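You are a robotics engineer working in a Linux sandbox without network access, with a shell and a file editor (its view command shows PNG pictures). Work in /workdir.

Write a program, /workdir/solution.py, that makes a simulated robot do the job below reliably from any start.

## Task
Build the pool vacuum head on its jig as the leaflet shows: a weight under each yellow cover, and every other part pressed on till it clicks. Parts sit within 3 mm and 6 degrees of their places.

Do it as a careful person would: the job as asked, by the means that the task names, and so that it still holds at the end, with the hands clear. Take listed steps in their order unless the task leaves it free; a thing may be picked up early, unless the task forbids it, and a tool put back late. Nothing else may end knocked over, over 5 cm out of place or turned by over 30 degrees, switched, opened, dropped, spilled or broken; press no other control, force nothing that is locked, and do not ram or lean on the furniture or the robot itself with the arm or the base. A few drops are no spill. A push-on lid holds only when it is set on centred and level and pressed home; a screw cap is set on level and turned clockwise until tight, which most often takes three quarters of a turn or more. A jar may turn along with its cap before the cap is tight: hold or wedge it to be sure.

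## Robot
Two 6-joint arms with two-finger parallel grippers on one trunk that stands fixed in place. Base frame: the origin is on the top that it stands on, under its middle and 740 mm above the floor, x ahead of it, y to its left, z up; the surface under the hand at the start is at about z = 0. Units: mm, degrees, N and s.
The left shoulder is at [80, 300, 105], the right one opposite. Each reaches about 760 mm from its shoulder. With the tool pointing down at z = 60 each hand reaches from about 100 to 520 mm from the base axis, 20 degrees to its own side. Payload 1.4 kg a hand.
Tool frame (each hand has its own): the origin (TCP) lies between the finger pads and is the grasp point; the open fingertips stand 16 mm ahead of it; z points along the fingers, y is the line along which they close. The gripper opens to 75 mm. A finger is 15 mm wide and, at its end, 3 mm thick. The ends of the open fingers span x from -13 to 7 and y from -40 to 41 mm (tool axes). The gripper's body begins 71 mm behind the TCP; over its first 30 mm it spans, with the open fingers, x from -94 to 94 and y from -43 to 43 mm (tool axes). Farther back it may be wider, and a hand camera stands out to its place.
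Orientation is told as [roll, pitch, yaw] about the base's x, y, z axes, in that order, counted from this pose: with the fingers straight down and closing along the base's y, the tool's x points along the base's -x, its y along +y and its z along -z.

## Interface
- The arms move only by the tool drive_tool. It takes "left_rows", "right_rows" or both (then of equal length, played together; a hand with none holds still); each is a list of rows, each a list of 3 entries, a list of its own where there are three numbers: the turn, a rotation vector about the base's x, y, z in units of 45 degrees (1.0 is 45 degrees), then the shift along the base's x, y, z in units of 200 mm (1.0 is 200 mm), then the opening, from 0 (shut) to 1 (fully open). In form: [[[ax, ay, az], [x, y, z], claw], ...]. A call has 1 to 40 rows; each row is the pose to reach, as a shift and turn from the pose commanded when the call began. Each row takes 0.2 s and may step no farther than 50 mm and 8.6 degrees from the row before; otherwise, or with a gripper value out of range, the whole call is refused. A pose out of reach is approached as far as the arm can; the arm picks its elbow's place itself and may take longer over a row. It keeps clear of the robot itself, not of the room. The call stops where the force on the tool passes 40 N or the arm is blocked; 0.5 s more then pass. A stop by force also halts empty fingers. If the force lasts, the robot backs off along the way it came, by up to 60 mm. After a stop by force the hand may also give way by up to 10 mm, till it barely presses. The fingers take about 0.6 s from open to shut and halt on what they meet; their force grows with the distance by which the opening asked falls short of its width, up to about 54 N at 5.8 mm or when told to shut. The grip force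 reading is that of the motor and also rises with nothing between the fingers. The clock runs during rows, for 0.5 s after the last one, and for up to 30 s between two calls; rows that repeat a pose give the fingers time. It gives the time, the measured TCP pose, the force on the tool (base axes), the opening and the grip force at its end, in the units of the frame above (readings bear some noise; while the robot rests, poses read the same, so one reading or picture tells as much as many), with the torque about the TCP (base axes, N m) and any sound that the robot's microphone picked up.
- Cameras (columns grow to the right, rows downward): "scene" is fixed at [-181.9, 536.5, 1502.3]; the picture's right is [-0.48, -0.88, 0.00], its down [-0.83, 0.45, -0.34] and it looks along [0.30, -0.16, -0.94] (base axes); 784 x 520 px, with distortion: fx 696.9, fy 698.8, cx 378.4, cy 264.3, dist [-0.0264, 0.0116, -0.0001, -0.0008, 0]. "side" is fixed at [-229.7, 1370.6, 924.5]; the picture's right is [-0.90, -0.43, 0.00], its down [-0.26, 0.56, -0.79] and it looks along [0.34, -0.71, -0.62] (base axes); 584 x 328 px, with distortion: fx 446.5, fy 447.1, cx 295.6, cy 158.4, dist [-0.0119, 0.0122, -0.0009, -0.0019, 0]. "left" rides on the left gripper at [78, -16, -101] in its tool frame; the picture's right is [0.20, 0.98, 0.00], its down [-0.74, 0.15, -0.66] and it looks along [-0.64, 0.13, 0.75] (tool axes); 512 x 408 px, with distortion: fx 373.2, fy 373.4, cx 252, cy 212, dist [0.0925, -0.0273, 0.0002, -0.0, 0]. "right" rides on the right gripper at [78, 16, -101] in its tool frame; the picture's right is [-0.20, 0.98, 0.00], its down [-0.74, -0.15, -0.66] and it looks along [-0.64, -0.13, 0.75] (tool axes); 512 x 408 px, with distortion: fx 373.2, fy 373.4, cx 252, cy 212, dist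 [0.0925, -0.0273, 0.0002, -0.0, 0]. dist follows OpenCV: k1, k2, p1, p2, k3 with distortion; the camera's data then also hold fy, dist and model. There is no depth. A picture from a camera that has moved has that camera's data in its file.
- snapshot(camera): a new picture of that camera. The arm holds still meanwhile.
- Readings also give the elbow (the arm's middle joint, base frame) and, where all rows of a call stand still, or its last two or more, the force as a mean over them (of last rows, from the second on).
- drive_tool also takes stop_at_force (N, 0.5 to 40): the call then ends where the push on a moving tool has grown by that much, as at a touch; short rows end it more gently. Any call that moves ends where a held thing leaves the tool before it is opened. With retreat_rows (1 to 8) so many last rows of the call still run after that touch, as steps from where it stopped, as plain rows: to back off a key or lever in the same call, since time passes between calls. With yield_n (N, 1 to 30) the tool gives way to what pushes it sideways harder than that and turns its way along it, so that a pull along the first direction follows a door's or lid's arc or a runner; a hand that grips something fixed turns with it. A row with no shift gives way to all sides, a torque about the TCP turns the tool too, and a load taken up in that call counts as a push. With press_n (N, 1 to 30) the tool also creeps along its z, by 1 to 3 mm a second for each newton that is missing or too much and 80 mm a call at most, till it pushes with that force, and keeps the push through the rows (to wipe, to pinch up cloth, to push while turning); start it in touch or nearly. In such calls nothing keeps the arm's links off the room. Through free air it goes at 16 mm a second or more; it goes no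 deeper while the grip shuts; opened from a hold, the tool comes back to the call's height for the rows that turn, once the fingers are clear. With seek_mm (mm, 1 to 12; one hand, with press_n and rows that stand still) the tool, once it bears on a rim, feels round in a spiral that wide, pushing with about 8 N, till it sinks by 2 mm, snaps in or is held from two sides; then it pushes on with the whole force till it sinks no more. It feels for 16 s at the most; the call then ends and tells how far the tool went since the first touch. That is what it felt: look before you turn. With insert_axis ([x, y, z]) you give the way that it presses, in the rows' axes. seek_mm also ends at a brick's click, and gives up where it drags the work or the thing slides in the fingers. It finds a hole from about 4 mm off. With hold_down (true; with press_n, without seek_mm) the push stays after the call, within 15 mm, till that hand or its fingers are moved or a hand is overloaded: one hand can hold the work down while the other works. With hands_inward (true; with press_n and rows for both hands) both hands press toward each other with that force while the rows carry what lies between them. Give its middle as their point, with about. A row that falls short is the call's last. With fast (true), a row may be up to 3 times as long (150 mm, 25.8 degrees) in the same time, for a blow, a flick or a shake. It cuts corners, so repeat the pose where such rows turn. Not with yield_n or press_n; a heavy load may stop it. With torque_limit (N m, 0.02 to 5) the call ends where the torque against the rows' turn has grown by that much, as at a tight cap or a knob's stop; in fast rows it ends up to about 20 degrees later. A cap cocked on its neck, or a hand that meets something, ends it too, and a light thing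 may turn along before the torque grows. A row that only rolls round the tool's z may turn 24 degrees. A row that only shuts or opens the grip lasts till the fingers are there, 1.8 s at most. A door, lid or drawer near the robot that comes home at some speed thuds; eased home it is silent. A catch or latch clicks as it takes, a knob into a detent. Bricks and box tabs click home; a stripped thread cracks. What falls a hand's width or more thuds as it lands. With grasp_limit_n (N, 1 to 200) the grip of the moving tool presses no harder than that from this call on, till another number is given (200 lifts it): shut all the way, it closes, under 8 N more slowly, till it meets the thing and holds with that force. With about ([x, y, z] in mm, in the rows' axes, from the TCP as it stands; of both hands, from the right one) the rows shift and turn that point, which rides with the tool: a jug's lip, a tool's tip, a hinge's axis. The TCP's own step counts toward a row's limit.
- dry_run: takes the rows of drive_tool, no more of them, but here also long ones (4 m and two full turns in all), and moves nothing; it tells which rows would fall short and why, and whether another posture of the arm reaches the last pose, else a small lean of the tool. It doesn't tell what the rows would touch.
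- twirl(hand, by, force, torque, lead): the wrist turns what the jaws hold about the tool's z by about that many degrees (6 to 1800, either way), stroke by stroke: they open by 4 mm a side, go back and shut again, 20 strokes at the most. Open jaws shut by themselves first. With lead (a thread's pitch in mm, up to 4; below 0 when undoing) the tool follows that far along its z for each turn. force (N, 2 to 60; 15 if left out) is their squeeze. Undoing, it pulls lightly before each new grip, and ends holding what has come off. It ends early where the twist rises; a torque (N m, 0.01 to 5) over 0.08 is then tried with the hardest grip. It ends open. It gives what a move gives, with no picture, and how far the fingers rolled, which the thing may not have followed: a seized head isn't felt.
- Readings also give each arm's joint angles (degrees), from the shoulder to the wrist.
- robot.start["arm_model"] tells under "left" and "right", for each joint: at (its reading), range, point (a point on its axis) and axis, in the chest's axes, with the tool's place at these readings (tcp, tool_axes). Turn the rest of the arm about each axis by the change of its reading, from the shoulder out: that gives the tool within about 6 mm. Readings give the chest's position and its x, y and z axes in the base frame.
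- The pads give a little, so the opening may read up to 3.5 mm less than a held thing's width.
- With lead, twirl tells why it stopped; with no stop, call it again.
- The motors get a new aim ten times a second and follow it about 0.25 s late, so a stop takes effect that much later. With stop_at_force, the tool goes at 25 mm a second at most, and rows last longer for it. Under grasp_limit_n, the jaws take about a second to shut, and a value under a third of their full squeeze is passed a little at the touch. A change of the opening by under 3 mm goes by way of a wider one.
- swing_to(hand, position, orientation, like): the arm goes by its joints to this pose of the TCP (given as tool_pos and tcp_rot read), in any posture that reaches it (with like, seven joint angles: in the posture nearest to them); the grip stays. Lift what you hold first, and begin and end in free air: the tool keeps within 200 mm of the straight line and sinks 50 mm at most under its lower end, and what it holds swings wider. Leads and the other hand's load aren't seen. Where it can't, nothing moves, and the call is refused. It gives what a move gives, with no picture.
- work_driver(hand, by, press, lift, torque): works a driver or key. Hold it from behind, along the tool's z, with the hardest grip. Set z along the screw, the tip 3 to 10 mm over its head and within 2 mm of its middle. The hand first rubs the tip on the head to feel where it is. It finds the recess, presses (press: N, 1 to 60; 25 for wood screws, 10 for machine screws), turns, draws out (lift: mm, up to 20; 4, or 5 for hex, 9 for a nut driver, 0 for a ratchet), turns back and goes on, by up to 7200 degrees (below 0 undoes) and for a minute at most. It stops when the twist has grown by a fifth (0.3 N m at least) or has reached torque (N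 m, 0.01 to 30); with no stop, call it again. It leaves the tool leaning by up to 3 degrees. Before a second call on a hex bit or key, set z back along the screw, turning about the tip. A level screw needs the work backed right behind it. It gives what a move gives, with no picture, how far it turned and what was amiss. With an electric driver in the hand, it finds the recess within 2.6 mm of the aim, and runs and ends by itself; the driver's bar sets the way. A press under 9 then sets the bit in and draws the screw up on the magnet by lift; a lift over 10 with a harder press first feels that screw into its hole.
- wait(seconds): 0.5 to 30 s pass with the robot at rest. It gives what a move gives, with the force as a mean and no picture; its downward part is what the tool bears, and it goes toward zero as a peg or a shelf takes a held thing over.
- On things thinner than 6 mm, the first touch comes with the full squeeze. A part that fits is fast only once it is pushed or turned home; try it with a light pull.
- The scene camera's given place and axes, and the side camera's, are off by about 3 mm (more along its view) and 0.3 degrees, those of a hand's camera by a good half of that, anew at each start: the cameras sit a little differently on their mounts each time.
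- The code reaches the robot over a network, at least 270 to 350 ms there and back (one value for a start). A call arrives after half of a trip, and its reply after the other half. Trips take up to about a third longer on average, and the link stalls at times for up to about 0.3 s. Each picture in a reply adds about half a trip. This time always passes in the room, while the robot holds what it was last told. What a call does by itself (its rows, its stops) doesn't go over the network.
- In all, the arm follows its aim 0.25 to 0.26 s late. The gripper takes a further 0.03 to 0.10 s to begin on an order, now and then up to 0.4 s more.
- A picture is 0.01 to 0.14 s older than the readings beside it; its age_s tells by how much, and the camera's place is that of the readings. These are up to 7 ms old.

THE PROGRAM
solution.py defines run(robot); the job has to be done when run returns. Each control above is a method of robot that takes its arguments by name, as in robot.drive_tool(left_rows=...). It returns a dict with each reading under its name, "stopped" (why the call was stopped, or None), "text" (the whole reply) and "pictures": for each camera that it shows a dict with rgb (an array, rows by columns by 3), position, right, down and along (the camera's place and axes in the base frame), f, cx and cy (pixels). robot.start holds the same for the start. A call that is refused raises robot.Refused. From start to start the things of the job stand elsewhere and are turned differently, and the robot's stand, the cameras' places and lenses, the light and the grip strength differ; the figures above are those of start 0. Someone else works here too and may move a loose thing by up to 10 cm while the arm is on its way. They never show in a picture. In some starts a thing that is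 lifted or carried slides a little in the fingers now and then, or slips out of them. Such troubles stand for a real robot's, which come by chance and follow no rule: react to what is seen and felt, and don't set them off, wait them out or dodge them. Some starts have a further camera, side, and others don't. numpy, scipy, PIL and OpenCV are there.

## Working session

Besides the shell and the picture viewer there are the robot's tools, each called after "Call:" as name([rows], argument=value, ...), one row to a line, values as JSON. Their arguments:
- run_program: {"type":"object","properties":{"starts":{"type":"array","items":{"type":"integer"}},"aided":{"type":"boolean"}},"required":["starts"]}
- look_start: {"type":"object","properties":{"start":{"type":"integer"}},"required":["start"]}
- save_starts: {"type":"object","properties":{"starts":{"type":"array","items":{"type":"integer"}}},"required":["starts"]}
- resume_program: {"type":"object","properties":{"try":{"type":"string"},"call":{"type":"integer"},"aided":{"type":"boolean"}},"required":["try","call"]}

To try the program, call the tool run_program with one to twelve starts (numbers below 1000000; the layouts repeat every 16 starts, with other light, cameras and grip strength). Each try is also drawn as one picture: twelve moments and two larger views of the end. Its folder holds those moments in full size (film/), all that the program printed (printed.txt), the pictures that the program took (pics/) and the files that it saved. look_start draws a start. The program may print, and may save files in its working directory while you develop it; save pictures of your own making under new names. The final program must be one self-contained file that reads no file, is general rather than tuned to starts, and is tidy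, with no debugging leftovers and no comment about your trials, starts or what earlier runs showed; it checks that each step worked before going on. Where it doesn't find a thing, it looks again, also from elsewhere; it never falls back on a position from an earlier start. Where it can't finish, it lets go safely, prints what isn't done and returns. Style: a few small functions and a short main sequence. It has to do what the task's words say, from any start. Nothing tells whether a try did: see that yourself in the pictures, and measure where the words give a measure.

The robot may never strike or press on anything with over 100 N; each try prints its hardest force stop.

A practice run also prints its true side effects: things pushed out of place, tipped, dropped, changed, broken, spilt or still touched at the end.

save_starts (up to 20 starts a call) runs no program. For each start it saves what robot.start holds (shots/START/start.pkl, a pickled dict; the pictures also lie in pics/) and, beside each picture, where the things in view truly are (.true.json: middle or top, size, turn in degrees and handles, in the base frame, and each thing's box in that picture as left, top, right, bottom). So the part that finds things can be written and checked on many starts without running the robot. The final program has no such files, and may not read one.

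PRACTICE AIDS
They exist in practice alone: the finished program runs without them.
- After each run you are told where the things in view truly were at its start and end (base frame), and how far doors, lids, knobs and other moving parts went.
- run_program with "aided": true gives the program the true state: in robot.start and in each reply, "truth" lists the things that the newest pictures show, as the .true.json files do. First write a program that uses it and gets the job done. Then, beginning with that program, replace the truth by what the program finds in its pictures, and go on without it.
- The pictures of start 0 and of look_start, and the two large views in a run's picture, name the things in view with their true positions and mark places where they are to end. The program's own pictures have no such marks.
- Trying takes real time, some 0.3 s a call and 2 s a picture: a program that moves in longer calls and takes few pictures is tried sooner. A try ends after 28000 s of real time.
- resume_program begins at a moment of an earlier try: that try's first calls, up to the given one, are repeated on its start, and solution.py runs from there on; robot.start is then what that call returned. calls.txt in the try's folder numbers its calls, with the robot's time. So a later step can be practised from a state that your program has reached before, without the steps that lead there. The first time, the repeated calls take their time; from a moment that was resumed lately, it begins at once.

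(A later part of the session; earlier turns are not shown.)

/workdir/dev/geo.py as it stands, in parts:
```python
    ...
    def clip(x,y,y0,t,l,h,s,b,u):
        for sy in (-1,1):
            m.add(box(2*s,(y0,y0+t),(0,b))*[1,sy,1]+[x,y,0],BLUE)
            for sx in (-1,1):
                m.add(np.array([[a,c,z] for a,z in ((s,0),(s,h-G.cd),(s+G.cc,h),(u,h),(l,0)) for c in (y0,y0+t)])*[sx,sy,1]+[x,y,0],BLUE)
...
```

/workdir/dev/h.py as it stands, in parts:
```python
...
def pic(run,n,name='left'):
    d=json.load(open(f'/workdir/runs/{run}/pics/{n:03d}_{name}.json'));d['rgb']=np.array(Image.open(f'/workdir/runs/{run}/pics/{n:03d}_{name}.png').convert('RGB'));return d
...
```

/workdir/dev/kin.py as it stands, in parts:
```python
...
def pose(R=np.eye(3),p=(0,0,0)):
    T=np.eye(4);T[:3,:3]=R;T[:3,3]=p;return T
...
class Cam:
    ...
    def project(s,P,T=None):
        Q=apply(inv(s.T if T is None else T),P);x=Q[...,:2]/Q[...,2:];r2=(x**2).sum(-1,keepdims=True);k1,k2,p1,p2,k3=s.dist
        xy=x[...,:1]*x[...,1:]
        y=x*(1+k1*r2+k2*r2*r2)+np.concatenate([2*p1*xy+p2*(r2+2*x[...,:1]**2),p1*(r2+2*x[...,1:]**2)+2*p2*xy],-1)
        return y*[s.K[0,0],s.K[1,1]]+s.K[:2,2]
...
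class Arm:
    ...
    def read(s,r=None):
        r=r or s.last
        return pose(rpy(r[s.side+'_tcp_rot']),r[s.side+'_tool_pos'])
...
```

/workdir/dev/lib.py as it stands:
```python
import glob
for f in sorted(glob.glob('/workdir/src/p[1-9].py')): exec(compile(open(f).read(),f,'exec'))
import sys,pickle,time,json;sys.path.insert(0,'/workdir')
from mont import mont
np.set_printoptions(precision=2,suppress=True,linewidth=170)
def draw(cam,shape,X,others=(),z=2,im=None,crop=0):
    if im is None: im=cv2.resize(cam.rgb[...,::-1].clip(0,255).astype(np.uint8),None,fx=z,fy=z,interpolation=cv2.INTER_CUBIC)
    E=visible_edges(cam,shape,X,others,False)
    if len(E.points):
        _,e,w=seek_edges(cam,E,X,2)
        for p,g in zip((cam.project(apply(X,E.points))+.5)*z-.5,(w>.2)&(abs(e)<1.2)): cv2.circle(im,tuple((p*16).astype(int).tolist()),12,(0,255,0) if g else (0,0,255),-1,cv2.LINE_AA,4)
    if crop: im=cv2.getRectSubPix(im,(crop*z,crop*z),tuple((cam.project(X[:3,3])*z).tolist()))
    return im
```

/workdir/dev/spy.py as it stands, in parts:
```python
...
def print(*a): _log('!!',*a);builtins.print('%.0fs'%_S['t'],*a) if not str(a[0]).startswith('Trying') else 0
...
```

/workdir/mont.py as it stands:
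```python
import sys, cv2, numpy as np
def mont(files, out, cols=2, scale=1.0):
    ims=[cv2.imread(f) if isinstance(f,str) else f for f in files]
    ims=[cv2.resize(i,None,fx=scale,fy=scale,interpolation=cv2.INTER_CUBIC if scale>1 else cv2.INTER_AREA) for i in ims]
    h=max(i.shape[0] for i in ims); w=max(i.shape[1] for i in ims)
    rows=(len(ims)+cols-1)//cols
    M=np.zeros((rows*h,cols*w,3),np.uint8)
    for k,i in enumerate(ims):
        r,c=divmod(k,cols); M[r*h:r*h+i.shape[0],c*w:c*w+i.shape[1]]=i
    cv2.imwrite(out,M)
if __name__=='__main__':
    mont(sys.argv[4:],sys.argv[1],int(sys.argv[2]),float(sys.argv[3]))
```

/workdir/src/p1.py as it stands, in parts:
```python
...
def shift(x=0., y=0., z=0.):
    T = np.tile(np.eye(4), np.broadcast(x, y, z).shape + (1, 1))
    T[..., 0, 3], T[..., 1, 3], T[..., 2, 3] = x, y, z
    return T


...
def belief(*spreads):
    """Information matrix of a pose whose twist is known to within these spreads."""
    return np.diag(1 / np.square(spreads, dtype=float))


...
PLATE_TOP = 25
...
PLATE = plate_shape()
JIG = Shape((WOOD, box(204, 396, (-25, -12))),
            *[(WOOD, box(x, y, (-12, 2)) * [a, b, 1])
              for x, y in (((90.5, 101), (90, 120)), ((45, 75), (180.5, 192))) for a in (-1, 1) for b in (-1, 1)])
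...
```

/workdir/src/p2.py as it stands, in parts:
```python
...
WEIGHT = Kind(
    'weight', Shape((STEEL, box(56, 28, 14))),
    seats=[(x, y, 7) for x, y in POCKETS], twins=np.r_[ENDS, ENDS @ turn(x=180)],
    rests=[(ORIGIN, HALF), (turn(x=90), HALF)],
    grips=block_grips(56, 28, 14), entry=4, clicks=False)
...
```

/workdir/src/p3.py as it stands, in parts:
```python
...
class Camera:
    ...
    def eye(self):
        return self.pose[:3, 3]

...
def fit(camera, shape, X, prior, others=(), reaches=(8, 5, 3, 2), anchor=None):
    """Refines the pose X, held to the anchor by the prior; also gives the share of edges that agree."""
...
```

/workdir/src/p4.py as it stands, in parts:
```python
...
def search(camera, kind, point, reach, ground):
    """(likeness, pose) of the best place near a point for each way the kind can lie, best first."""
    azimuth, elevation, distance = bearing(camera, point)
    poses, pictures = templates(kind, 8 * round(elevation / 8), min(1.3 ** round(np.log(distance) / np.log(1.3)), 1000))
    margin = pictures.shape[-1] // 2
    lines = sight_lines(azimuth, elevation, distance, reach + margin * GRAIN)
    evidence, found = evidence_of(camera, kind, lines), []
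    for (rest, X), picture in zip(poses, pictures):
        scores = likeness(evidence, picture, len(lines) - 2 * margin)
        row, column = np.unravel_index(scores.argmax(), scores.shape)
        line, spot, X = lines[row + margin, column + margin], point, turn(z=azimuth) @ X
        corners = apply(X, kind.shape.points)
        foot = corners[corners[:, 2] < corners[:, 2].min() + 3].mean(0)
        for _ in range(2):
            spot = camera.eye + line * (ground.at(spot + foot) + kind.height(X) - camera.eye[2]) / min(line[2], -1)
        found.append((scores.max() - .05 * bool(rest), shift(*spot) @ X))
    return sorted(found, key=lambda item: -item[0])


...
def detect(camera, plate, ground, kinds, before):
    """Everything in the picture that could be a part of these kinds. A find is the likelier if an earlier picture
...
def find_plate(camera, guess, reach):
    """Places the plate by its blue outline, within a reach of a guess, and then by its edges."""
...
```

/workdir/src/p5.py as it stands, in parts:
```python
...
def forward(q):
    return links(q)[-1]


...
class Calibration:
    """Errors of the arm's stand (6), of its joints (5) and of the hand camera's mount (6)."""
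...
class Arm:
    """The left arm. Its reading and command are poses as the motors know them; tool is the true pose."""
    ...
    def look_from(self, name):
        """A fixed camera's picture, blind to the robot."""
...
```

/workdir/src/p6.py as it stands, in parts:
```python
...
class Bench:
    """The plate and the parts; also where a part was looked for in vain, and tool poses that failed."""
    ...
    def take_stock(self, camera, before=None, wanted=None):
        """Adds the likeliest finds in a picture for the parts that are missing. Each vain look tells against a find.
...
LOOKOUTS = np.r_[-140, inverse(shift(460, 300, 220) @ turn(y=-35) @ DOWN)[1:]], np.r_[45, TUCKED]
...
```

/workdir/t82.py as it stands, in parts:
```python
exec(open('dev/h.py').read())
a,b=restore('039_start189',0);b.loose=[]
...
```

View /workdir/runs/040_start216/film.png

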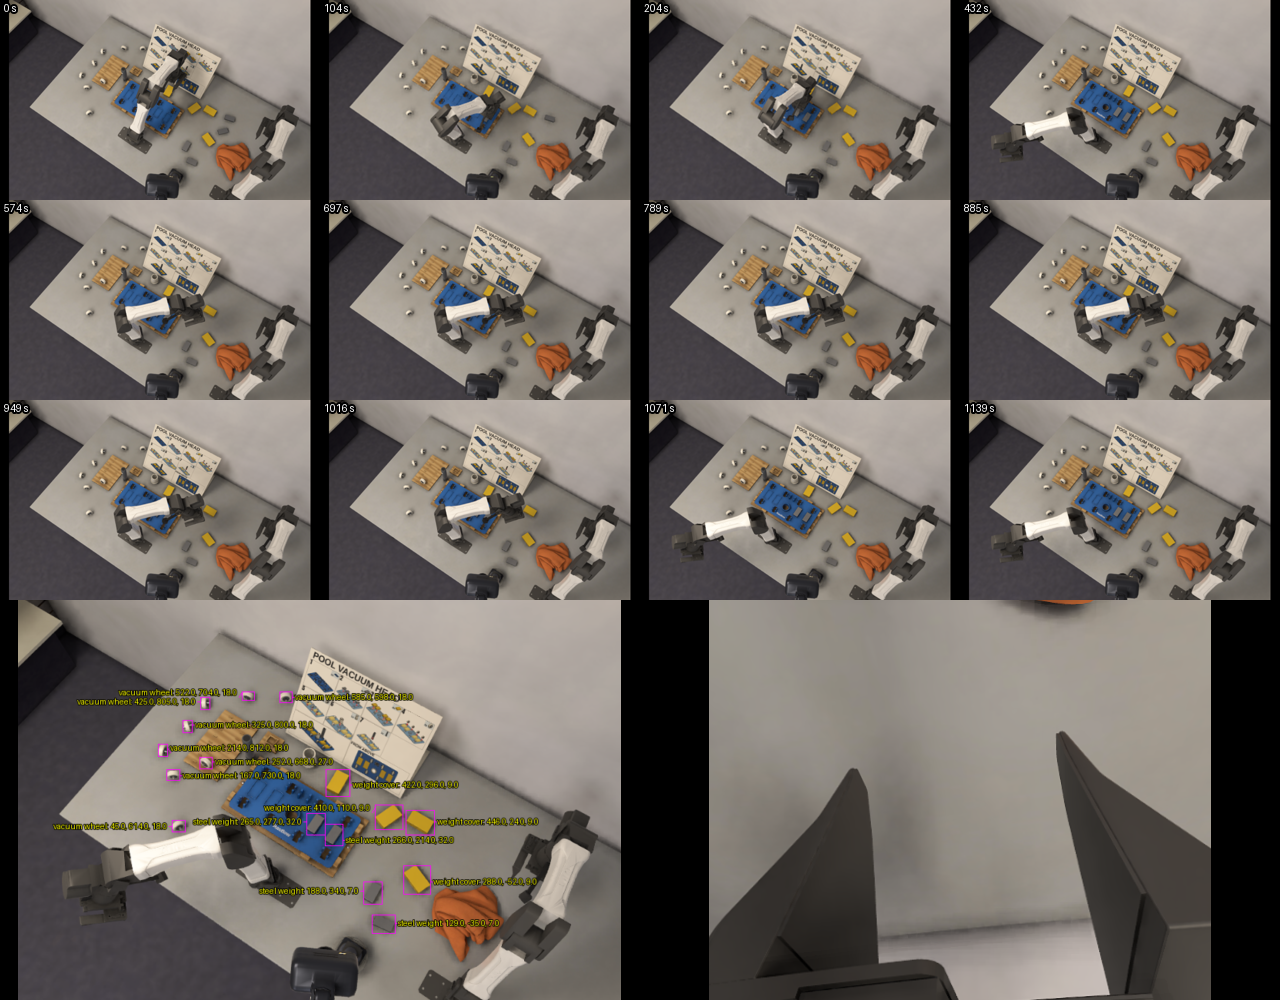

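```bash
cd /workdir; cat > t83.py <<'E'
exec(open('dev/h.py').read())
run=sys.argv[1];ns=list(map(int,sys.argv[2:]))
def fake_arm():
    a=Arm.__new__(Arm);a.calibration=Calibration();a.gap=a.opening=75;a.held=None;return a
def scene(n,lookout=0):
    class R:
        def snapshot(s,camera): return {'pictures':{'scene':pic(run,n,'scene')}}
    a=fake_arm();a.robot=R();a.reading=forward(LOOKOUTS[lookout]);return a.look_from('scene')
cam=scene(ns[0]);print(cam.eye.round())
plate=find_plate(cam,shift(300,350,PLATE_TOP),210);plate,sc=fit(cam,PLATE,plate,belief(10,10,.1,.1,.1,3),[(JIG,plate)],(5,3,2))
b=Bench(cam,plate);b.take_stock(cam,cam);print(plate[:3,3].round(),b.leaflet[1][:3,3].round())
print([(p.kind.name[:3],p.pose[:2,3].round().astype(int).tolist(),round(float(p.likeness),2)) for p in b.loose])
ims=[]
for i,n in enumerate(ns):
    c=scene(n,int(i==2));b.loose=[];b.take_stock(c,None)
    print(n,sorted([(round(float(p.likeness),2),p.pose[:2,3].round().astype(int).tolist()) for p in detect(c,plate,b.ground,[WEIGHT],None) if p.likeness>.3])[::-1])
    im=c.rgb[...,::-1].clip(0,255).astype(np.uint8).copy();im[c.blind>0]=im[c.blind>0]*[.6,.6,1]+[0,0,0]
    for p in b.loose: cv2.putText(im,p.kind.name[:2],tuple(c.project(p.pose[:3,3]).astype(int).tolist()),0,.4,(255,0,0),1)
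    ims.append(im)
mont(ims[1:],'v/a.png',2,1)
E
python t83.py 040_start216 4 180 183
```

```text
[-194.   -0. 1496.]
[266. 352.  25.] [486. 323.  -0.]
[('cov', [411, 112], 0.92), ('cov', [290, -49], 0.92), ('cov', [447, 26], 0.92), ('wei', [381, -97], 0.86), ('hos', [434, 409], 0.64), ('cov', [424, 297], 0.81), ('wei', [472, -94], 0.81), ('whe', [167, 729], 0.71), ('whe', [583, 599], 0.69), ('whe', [215, 809], 0.68), ('whe', [521, 703], 0.67), ('whe', [253, 669], 0.64), ('whe', [426, 806], 0.61), ('han', [349, 569], 0.58), ('whe', [324, 800], 0.57), ('whe', [46, 616], 0.53), ('wei', [345, 805], 0.52), ('wei', [444, 385], 0.5)]
4 [(0.86, [381, -97]), (0.81, [472, -94]), (0.54, [378, 597]), (0.53, [358, 580]), (0.52, [345, 805]), (0.5, [444, 385]), (0.49, [676, 84]), (0.49, [459, 383]), (0.46, [550, 702]), (0.46, [446, 805]), (0.45, [347, -179]), (0.44, [-38, 84]), (0.43, [366, 401]), (0.43, [366, 205]), (0.41, [382, 210]), (0.39, [383, 521]), (0.39, [367, 405]), (0.39, [163, 720]), (0.38, [597, 585]), (0.38, [235, 809]), (0.37, [346, -73]), (0.36, [382, 513]), (0.32, [474, 545]), (0.32, [313, 145]), (0.31, [487, 307]), (0.31, [367, 500]), (0.31, [197, 145]), (0.3, [365, 299])]
180 [(0.68, [267, 215]), (0.68, [266, 215]), (0.54, [378, 597]), (0.54, [359, 580]), (0.52, [345, 805]), (0.49, [676, 84]), (0.49, [459, 383]), (0.49, [444, 385]), (0.46, [446, 805]), (0.46, [348, -179]), (0.45, [550, 702]), (0.45, [347, -180]), (0.44, [-38, 84]), (0.43, [366, 401]), (0.42, [382, 210]), (0.39, [367, 405]), (0.39, [163, 720]), (0.38, [597, 585]), (0.38, [235, 809]), (0.36, [382, 513]), (0.35, [364, 200]), (0.33, [330, -67]), (0.32, [487, 307]), (0.32, [315, 144]), (0.31, [474, 545]), (0.31, [367, 500]), (0.31, [365, 298]), (0.31, [197, 145])]
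183 [(0.53, [378, 597]), (0.53, [345, 805]), (0.52, [358, 580]), (0.51, [458, 384]), (0.5, [444, 385]), (0.49, [676, 82]), (0.46, [550, 702]), (0.46, [446, 805]), (0.44, [194, 735]), (0.43, [-38, 84]), (0.42, [366, 401]), (0.42, [349, -181]), (0.42, [348, -181]), (0.42, [146, 267]), (0.4, [367, 405]), (0.39, [476, 106]), (0.39, [146, 247]), (0.39, [48, 615]), (0.38, [597, 585]), (0.37, [382, 513]), (0.37, [234, 807]), (0.37, [220, 146]), (0.35, [367, 500]), (0.32, [487, 307]), (0.32, [332, -64])]
```

View /workdir/v/a.png

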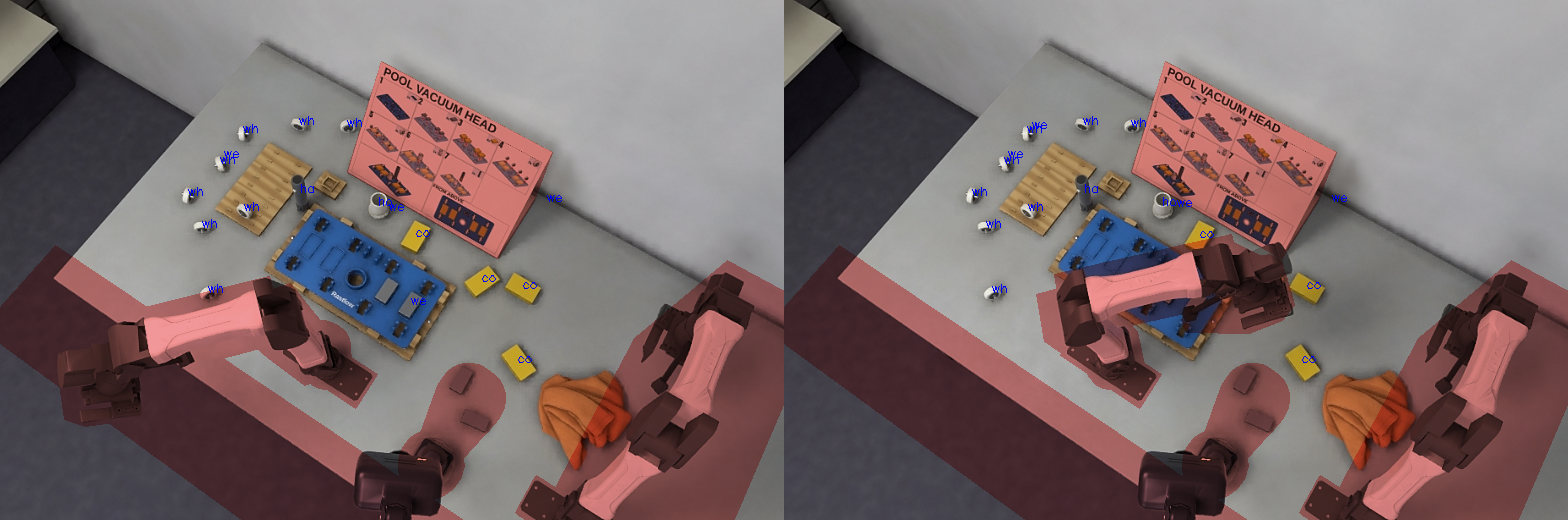

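```bash
cd /workdir; ls runs/040_start214/pics | grep png | tail -42 | tr '\n' ' '; python - <<'E'
import os,cv2
from mont import mont
d='runs/040_start214/pics/';F=sorted((f for f in os.listdir(d) if f.endswith('left.png')),key=lambda f:int(f.split('_')[0]))
ims=[]
for f in F[-20:]:
    im=cv2.resize(cv2.imread(d+f)[:340,30:490],None,fx=.68,fy=.68);cv2.putText(im,f[:-9],(5,18),0,.6,(0,0,255),2);ims.append(im)
mont(ims,'v/a.png',5,1)
E
```

```text
239_left.png 253_scene.png 255_left.png 259_left.png 269_left.png 272_left.png 287_scene.png 290_left.png 295_left.png 309_scene.png 312_scene.png 314_left.png 319_left.png 327_left.png 341_scene.png 344_scene.png 346_left.png 350_left.png 357_left.png 361_left.png 367_left.png 382_scene.png 385_scene.png 387_left.png 394_left.png 403_left.png 410_left.png 426_scene.png 429_scene.png 431_left.png 438_left.png 445_left.png 448_left.png 452_left.png 469_scene.png 472_scene.png 474_left.png 480_left.png 486_left.png 489_left.png 492_left.png 495_left.png 
```

View /workdir/v/a.png

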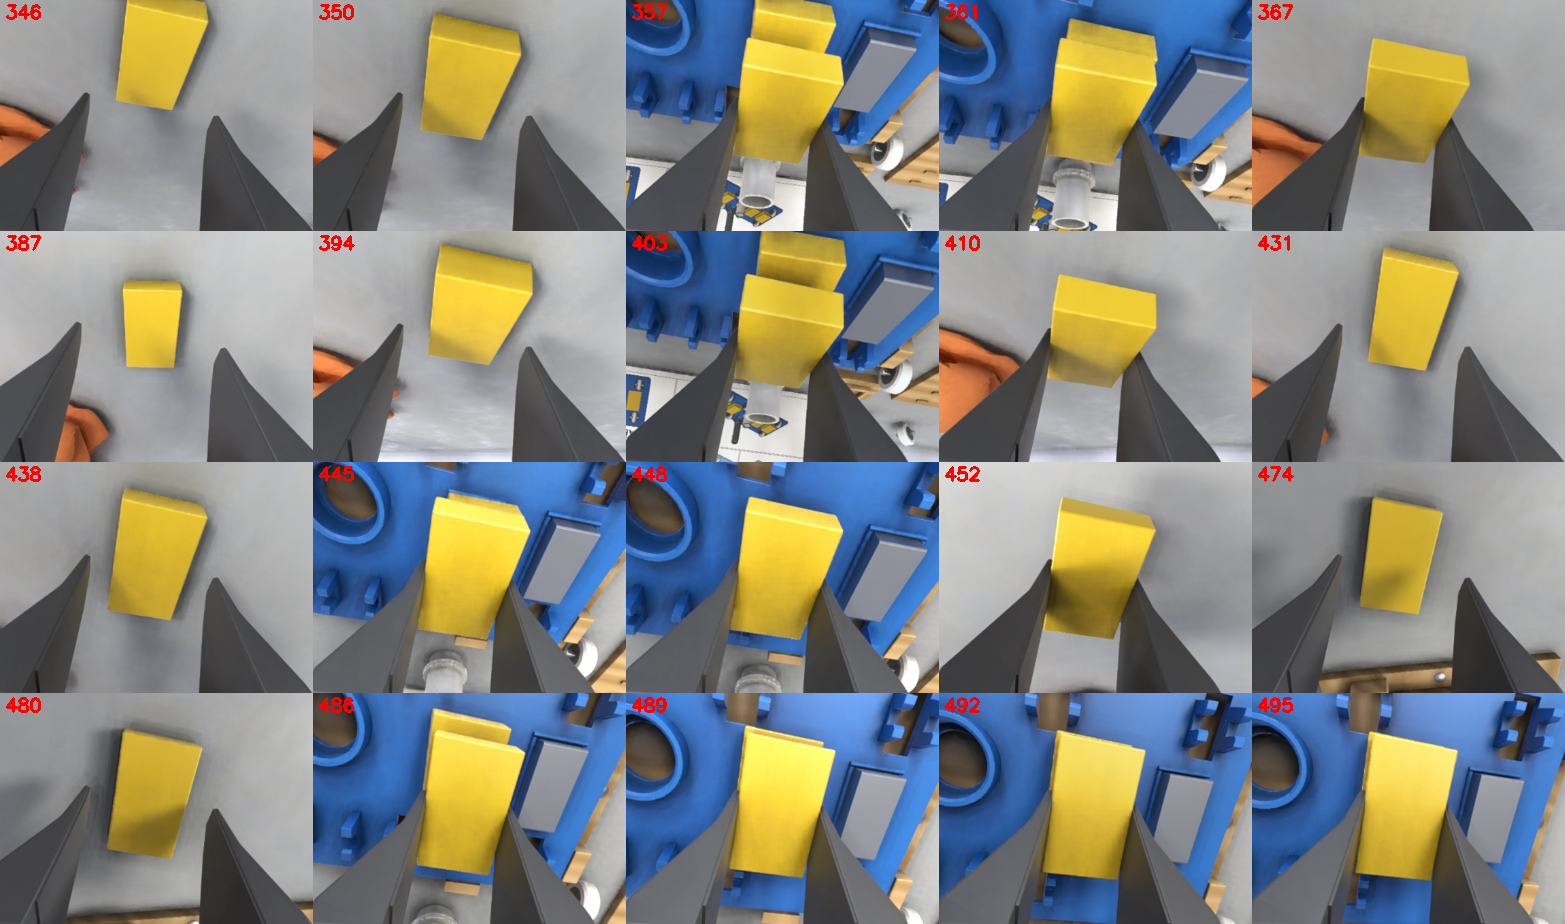

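```bash
cd /workdir; wc -l src/*.py; md5sum solution.py; cat src/p1.py src/p2.py
```

```text
  199 src/p1.py
  156 src/p2.py
  125 src/p3.py
  191 src/p4.py
  258 src/p5.py
  289 src/p6.py
  430 src/p7.py
 1648 total
18c5af432035c2b3133aed298697f603  solution.py
"""Builds the pool vacuum head on its jig with the left arm, in the leaflet's order.

The scene camera finds the base plate and the loose parts. The hand camera calibrates the arm
on the plate, guides every grasp and lines each held part up with its seat. Lengths are in mm,
angles in degrees, and poses are 4 x 4 matrices.
"""
import os

os.environ.setdefault('OMP_NUM_THREADS', '1')
os.environ.setdefault('OPENBLAS_NUM_THREADS', '1')

import re
from collections import Counter
from contextlib import suppress
from dataclasses import dataclass
from functools import lru_cache
from itertools import product, repeat

import cv2
import numpy as np
from numpy.linalg import inv, norm
from scipy import fft
from scipy.optimize import least_squares
from scipy.spatial import ConvexHull
from scipy.spatial.transform import Rotation


# ---------------------------------------------------------------- poses

def shift(x=0., y=0., z=0.):
    T = np.tile(np.eye(4), np.broadcast(x, y, z).shape + (1, 1))
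    T[..., 0, 3], T[..., 1, 3], T[..., 2, 3] = x, y, z
    return T


def turn(x=0., y=0., z=0.):
    """The pose turned by a rotation vector."""
    vectors = np.stack(np.broadcast_arrays(x, y, z), -1)
    T = np.tile(np.eye(4), vectors.shape[:-1] + (1, 1))
    matrices = Rotation.from_rotvec(vectors.reshape(-1, 3), degrees=True).as_matrix()
    T[..., :3, :3] = matrices.reshape(vectors.shape + (3,))
    return T


def nudge(v):
    return shift(*v[:3]) @ turn(*v[3:])


def twist(T):
    """Shift and rotation vector of a pose; the inverse of nudge."""
    return np.concatenate([T[..., :3, 3], Rotation.from_matrix(T[..., :3, :3]).as_rotvec(degrees=True)], -1)


def apply(T, points):
    return np.asarray(points, float) @ np.swapaxes(T[..., :3, :3], -1, -2) + (T[:3, 3] if T.ndim == 2 else T[..., None, :3, 3])


def unit(v):
    return v / np.maximum(norm(v, axis=-1, keepdims=True), 1e-9)


def apart(A, B):
    return norm(A[..., :3, 3] - B[..., :3, 3], axis=-1)


def angle(A, B):
    return np.degrees(np.arccos(np.clip(((A[..., :3, :3] * B[..., :3, :3]).sum((-1, -2)) - 1) / 2, -1, 1)))


def belief(*spreads):
    """Information matrix of a pose whose twist is known to within these spreads."""
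    return np.diag(1 / np.square(spreads, dtype=float))


ORIGIN = np.eye(4)
DOWN = turn(y=180)


# ---------------------------------------------------------------- shapes

BLUE, WOOD, YELLOW, STEEL, WHITE, DARK, TABLE, METAL, BLACK = range(9)
PAINT = np.array([[65, 135, 215], [175, 135, 85], [215, 180, 35], [112, 115, 120], [225, 222, 215],
                  [84, 87, 93], [148, 150, 148], [180, 180, 185], [55, 55, 55]], float)


def box(*sides):
    """Corners of a box; each side is a length about zero or a (from, to) pair."""
    return np.array(list(product(*[(-s / 2, s / 2) if np.isscalar(s) else s for s in sides])), float)


def lathe(*profile, axis=2, facets=28):
    """Points of a solid of revolution with this (radius, height) profile."""
    around = np.arange(facets) * 2 * np.pi / facets
    return np.roll([[r * np.cos(a), r * np.sin(a), h] for r, h in profile for a in around], axis + 1, 1)


class Hull:
    """A convex solid. Its edges are sampled as (point, direction, normal, normal)."""

    def __init__(self, points):
        hull = ConvexHull(points)
        self.planes = np.unique(hull.equations.round(5), axis=0)
        self.points = points[hull.vertices]
        self.middle = (points.max(0) + points.min(0)) / 2
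        self.radius = norm(points - self.middle, axis=1).max()
        edges = []
        for face, (corners, neighbours) in enumerate(zip(hull.simplices, hull.neighbors)):
            for k, other in enumerate(neighbours):
                n1, n2 = hull.equations[face, :3], hull.equations[other, :3]
                if other > face and n1 @ n2 < .9999:
                    a, b = points[np.delete(corners, k)]
                    count = max(1, int(norm(b - a) / 2))
                    edges += [[a + (b - a) * (i + .5) / count, unit(b - a), n1, n2] for i in range(count)]
        self.edges = np.array(edges)

    def span(self, origin, rays):
        """Where rays enter and leave the solid, and through which faces."""
        slope = rays @ self.planes[:, :3].T
        t = -(self.planes[:, :3] @ origin + self.planes[:, 3]) / np.where(abs(slope) < 1e-9, 1e-9, slope)
        enter, leave = np.where(slope <= -1e-9, t, -1e9), np.where(slope > -1e-9, t, 1e9)
        return enter.max(1), leave.min(1), enter.argmax(1), leave.argmin(1)


class Shape:
    """Painted convex solids, each given as (paint, points, points of a hole, ...)."""

    def __init__(self, *solids):
        self.solids = [(paint, Hull(body), [Hull(h) for h in holes]) for paint, body, *holes in solids]
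        self.edges = np.concatenate([h.edges for _, body, holes in self.solids for h in [body] + holes])
        self.points = np.concatenate([body.points for _, body, _ in self.solids])
        self.radius = norm(self.points, axis=1).max()

    def cast(self, origin, rays, up):
        """Depth, paint and shading of what each ray hits."""
        depth, paints, shades = np.full(len(rays), 1e9), np.full(len(rays), TABLE), np.ones(len(rays))
        for paint, body, holes in self.solids:
            to = body.middle - origin
            near = np.flatnonzero((rays @ to) ** 2 > to @ to - body.radius ** 2)
            if not len(near):
                continue
            t, end, face, _ = body.span(origin, rays[near])
            shade = .72 + .28 * body.planes[face, :3] @ up
            for hole in holes:
                enter, leave, _, face = hole.span(origin, rays[near])
                through = (enter <= t) & (t < leave)
                t, shade = np.where(through, leave, t), np.where(through, .5 - .2 * hole.planes[face, :3] @ up, shade)
            hit = (0 < t) & (t < end) & (t < depth[near])
            depth[near[hit]], paints[near[hit]], shades[near[hit]] = t[hit], paint, shade[hit]
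        return depth, paints, shades


def trace(scene, origin, rays):
    """Depth, colour, paint and index of what rays hit among (shape, pose) pairs."""
    depth, colour = np.full(len(rays), 1e9), np.tile(PAINT[TABLE], (len(rays), 1))
    paints, which = np.full(len(rays), TABLE), np.full(len(rays), -1)
    for index, (shape, X) in enumerate(scene):
        t, paint, shade = shape.cast(apply(inv(X), origin), rays @ X[:3, :3], X[2, :3])
        hit = t < depth
        depth[hit], paints[hit], which[hit] = t[hit], paint[hit], index
        colour[hit] = PAINT[paint[hit]] * shade[hit, None]
    return depth, colour, paints, which


# ---------------------------------------------------------------- the kit, measured from the middle of the plate's top

PLATE_TOP = 25
POCKETS = [(0, y) for y in (-136, -74, 74, 136)]
WINDOWS = [(x, y) for x in (58, -58) for y in (-145, -50, 50, 145)]
RING, YOKE = (-14, 0), (56, 0)


def clips(x, y, inner, height, slot, floor, foot):
    """A pair of forks that take an axle."""
    solids = []
    for side in (-1, 1):
        solids.append(box(2 * slot, (inner, inner + 6), (0, floor)) * [1, side, 1])
        prong = (slot, 0), (slot, height - 1.8), (slot + 1.4, height), (foot - 2.7, height), (foot, 0)
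        solids += [np.array([[a * end, b * side, z] for a, z in prong for b in (inner, inner + 6)]) for end in (-1, 1)]
    return [(BLUE, solid + [x, y, 0]) for solid in solids]


def plate_shape():
    slab = np.concatenate([lathe((12, -4), (12, 0)) + corner for corner in box(156, 336, (0,))])
    holes = [box(37, 16.4, (-4.01, .01)) + [x, y, 0] for x, y in WINDOWS] + [lathe((15.8, -4.01), (15.8, .01)) + [*RING, 0]]
    ring = lathe((23.5, 0), (23.5, 17.3)), lathe((19.5, 15.9), (20.4, 17.31)), lathe((19.5, -.01), (19.5, 15.91))
    rims = [(BLUE, box(62.2, 34.2, (0, 3.4)) + [x, y, 0], box(58.2, 30.2, (-.01, 3.41)) + [x, y, 0]) for x, y in POCKETS]
    forks = [solid for x, y in WINDOWS for solid in clips(x, y, 8, 16.2, 4.1, 5.6, 12.8)]
    yoke = clips(*YOKE, 12, 22.2, 4.6, 8.6, 14.7)
    return Shape((BLUE, slab, *holes), (BLUE, *[p + [*RING, 0] for p in ring]), *rims, *forks, *yoke)


PLATE = plate_shape()
JIG = Shape((WOOD, box(204, 396, (-25, -12))),
            *[(WOOD, box(x, y, (-12, 2)) * [a, b, 1])
              for x, y in (((90.5, 101), (90, 120)), ((45, 75), (180.5, 192))) for a in (-1, 1) for b in (-1, 1)])
RACK = Shape((WOOD, box(222, 132, (0, 9))))
NEST = Shape((WOOD, box(54, 66, (0, 8))), (WOOD, box(32, 36, (8, 18))))
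LEAFLET = Shape((WHITE, apply(turn(y=-59), box((0, 297), 420, (0, 2)))))
BESIDE_JIG = (RACK, (70, 326)), (NEST, (164, 196)), (LEAFLET, (220, -30))
WALL = Shape((TABLE, box((415, 500), (-900, 900), (-25, 900))))


@dataclass(eq=False)
class Grip:
    """The tool's pose in a part's frame. A grip that does not suit the seat serves to move the part."""
    pose: np.ndarray
    width: float
    cost: float
    suits_seat: bool = True


@dataclass(eq=False)
class Kind:
    """A kind of part. Its frame is at its middle, turned as it sits on the plate."""
    name: str
    shape: Shape
    seats: list         # (x, y, z) on the plate
    twins: np.ndarray   # turns that leave the part as it was
    rests: list         # (turn, yaws) in which it can lie; the first is the one in which it goes on
    grips: list
    entry: float        # height over its seat from which it can touch the plate
    steady: int = 1     # in how many of its rests it may be put down
    rolled: tuple = ()  # further rests to put it down in, which look much like those
    least: float = .45  # likeness under which a find is not believed
    clicks: bool = True

    def twin(self, X, like):
        """The same pose of the part as X, told so that it is turned most like another."""
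        return X @ self.twins[angle(X @ self.twins, like).argmin()]

    def height(self, X):
        return -(self.shape.points @ X[2, :3]).min()


def pinch(x, z, tilt, heading=0):
    """The tool coming down on a point, tilted about the line along which it closes, with its tips 5 mm past it."""
    return turn(z=heading) @ shift(x, 0, z) @ turn(y=tilt) @ DOWN @ shift(z=-11)


def block_grips(length, width, height):
    """The fingertips stay 6 mm above the block's underside. Tilted far back, the camera would not see the seat."""
    levels = {t: 6 - height / 2 + 5 * np.cos(np.radians(t)) + 5.5 * abs(np.sin(np.radians(t))) for t in range(-55, 41, 5)}
    return ([Grip(pinch(x, z, t), width, abs(t) / 8 + abs(x) / 2, t >= -25) for t, z in levels.items() for x in (0, -12, 12)]
            + [Grip(pinch(0, z, t, 90), length, abs(t) / 8 + length ** 3 / 15000, t >= -25) for t, z in levels.items()])


def cover_grips():
    """A cover that is not upright is taken from any side, or by the wall that lies on top."""
    any_side = [Grip(pinch(0, 0, t), 42, 10, False) for t in range(-180, 180, 15) if abs(t) >= 60]
    by_wall = [Grip(turn(x=90) @ pinch(0, 15, t), 18, 10, False) for t in range(-60, 61, 15)]
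    return block_grips(70, 42, 18) + any_side + by_wall


def wheel_grips():
    """A wheel goes on held by its sides, with the fingertips clear of the clips. Far out, it can be had by its rim and axle."""
    tread = [Grip(pinch(0, 0, t, 90) @ shift(z=-back), 38, abs(t) / 12 + back, False)
             for t in range(-120, 121, 4) for back in (0, 4) if abs(t) >= 10 * back]
    sides = [Grip(turn(y=fine) @ pinch(0, 15.5 - deeper, 0), 14, -deeper, not deeper)
             for fine in (0, 1.3, 2.7) for deeper in (0, 3.5)]
    rim_and_axle = [Grip(pinch(-10.4, 0, -t, 90 + side * yaw) @ shift(y=side * (yaw / 6.5 - 7)), 30, 16, False)
                    for t in range(38, 58, 3) for side in (-1, 1) for yaw in (30, 36, 42, 48)]
    return sides + tread + rim_and_axle


def handle_grips():
    """The handle goes on held between its buttons, and tilted so that the hand camera sees its pin."""
    between_buttons = [Grip(pinch(0, 38, t, h), 28, abs(t - 15) / 5 + abs(h - 90) / 5)
                       for t in (10, 15, 20) for h in (65, 78, 90, 102, 115)]
    on_top = [Grip(pinch(0, 54, t, h), 28, abs(t) / 20, False) for t in range(-60, 61, 10) for h in range(0, 180, 15)]
    below = [Grip(pinch(0, z, side * t, h), 28, 5, False) for z in (15, -15) for h in range(0, 180, 15)
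             for side in (-1, 1) for t in range(45, 136, 15)]
    return between_buttons + on_top + below


def both_sides(*profile, facets=28):
    return lathe(*[(r, side * h) for r, h in profile for side in (-1, 1)], axis=1, facets=facets)


HALF, WHOLE = range(0, 180, 15), range(0, 360, 30)
ENDS = turn(z=[0, 180])
BORE = lathe((15.8, -34), (15.8, 33.51))
WEIGHT = Kind(
    'weight', Shape((STEEL, box(56, 28, 14))),
    seats=[(x, y, 7) for x, y in POCKETS], twins=np.r_[ENDS, ENDS @ turn(x=180)],
    rests=[(ORIGIN, HALF), (turn(x=90), HALF)],
    grips=block_grips(56, 28, 14), entry=4, clicks=False)
COVER = Kind(
    'cover', Shape((YELLOW, np.r_[box(70, 42, (-9, 8)), box(64, 36, (9,))], box(64, 36, (-9.01, 6)))),
    seats=[(x, y, 9) for x, y in POCKETS], twins=ENDS,
    rests=[(ORIGIN, HALF), (turn(x=180), HALF), (turn(x=90), range(0, 360, 15)), (turn(y=90), range(0, 360, 15))], steady=3,
    grips=cover_grips(), entry=5)
WHEEL = Kind(
    'wheel', Shape((WHITE, both_sides((19.2, 5), (17.2, 7))), (DARK, both_sides((12, 7.1))),
                   (METAL, both_sides((3.5, 14.7), facets=16))),
    seats=[(x, y, 9) for x, y in WINDOWS], twins=(ENDS[:, None] @ turn(y=np.arange(0, 360, 4))).reshape(-1, 4, 4),
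    rests=[(ORIGIN, HALF), (turn(x=60), WHOLE)], steady=2,
    grips=wheel_grips(), entry=24)
CUFF = Kind(
    'hose cuff', Shape((WHITE, lathe((19.2, -12.5), (19.2, 33.5)), BORE), (WHITE, lathe((24.2, -17.5), (24.2, -12.5)), BORE),
                       (WHITE, lathe((18.5, -33.5), (18.5, -17.5)), BORE)),
    seats=[(*RING, 36.4)], twins=turn(z=np.arange(0, 360, 10)),
    rests=[(ORIGIN, [0]), (turn(y=96), range(0, 360, 20)), (turn(x=180), [0])], steady=2,
    grips=[Grip(pinch(0, 14, t), 38, abs(t) / 10, abs(t) < 70) for t in range(-180, 180, 10)], entry=16)
HANDLE = Kind(
    'handle', Shape((DARK, lathe((13.7, -34.2), (14.7, -32.6), (14.7, 62.3), (13, 66.3))),
                    (BLACK, lathe((10.6, 60), (10.6, 66.5))), (DARK, box(19.7, 22.9, (-67.6, -32.5))),
                    (METAL, both_sides((4, 19.8), facets=16) - [0, 0, 55.3]),
                    (WHITE, both_sides((4, 17.2), facets=16) + [0, 0, 39.3])),
    seats=[(*YOKE, 67.8)], twins=ENDS,
    rests=[(ORIGIN, range(0, 180, 30)), (turn(y=90), range(0, 360, 10)), (turn(y=65), range(0, 360, 10))], steady=2,
    rolled=((turn(y=90) @ turn(z=-30), WHOLE), (turn(y=90) @ turn(z=30), WHOLE)),
    grips=handle_grips(), entry=22, least=.3)
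KINDS = WEIGHT, COVER, WHEEL, CUFF, HANDLE


@dataclass(eq=False)
class Part:
    kind: Kind
    pose: np.ndarray
    likeness: float = 1
    found: np.ndarray = None  # where a picture first showed it
    measured: bool = False    # by the hand camera
    picture: object = None    # the scene camera's last picture of it


# ---------------------------------------------------------------- a height map of the bench

class Relief:
    CORNER, STEP, SIZE = np.array([-500, -600]), 2, (700, 900)

    def __init__(self, things, ground=None):
        self.heights = np.zeros(self.SIZE, np.float32) if ground is None else ground.heights.copy()
        self.widened = {}
        for shape, X in things:
            for _, body, _ in shape.solids:
                corners = np.stack(self.cells(apply(X, body.points)), -1)
                (x0, y0), (x1, y1) = corners.min(0), corners.max(0) + 1
                cells = np.stack(np.meshgrid(range(x0, x1), range(y0, y1), [0], indexing='ij'), -1).reshape(-1, 3)
                sky = apply(X, body.middle) + [0, 0, 1e5]
                rays = unit(cells * self.STEP + [*self.CORNER, 0] - sky)
                enter, leave, _, _ = body.span(apply(inv(X), sky), rays @ X[:3, :3])
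                tops = np.where(enter < leave, sky[2] + enter * rays[:, 2], 0).reshape(x1 - x0, y1 - y0)
                self.heights[x0:x1, y0:y1] = np.maximum(self.heights[x0:x1, y0:y1], tops)

    def cells(self, points):
        cells = np.clip(np.rint((points[..., :2] - self.CORNER) / self.STEP).astype(int), 0, np.subtract(self.SIZE, 1))
        return cells[..., 0], cells[..., 1]

    def at(self, points, radius=0):
        """The greatest height within a radius of each point."""
        if radius not in self.widened:
            cells, cross = int(radius / self.STEP), cv2.getStructuringElement(cv2.MORPH_CROSS, (3, 3))
            square = cv2.dilate(self.heights, np.ones((3, 3)), iterations=round(.4 * cells))
            self.widened[radius] = cv2.dilate(square, cross, iterations=round(.6 * cells))
        return self.widened[radius][self.cells(points)]
```

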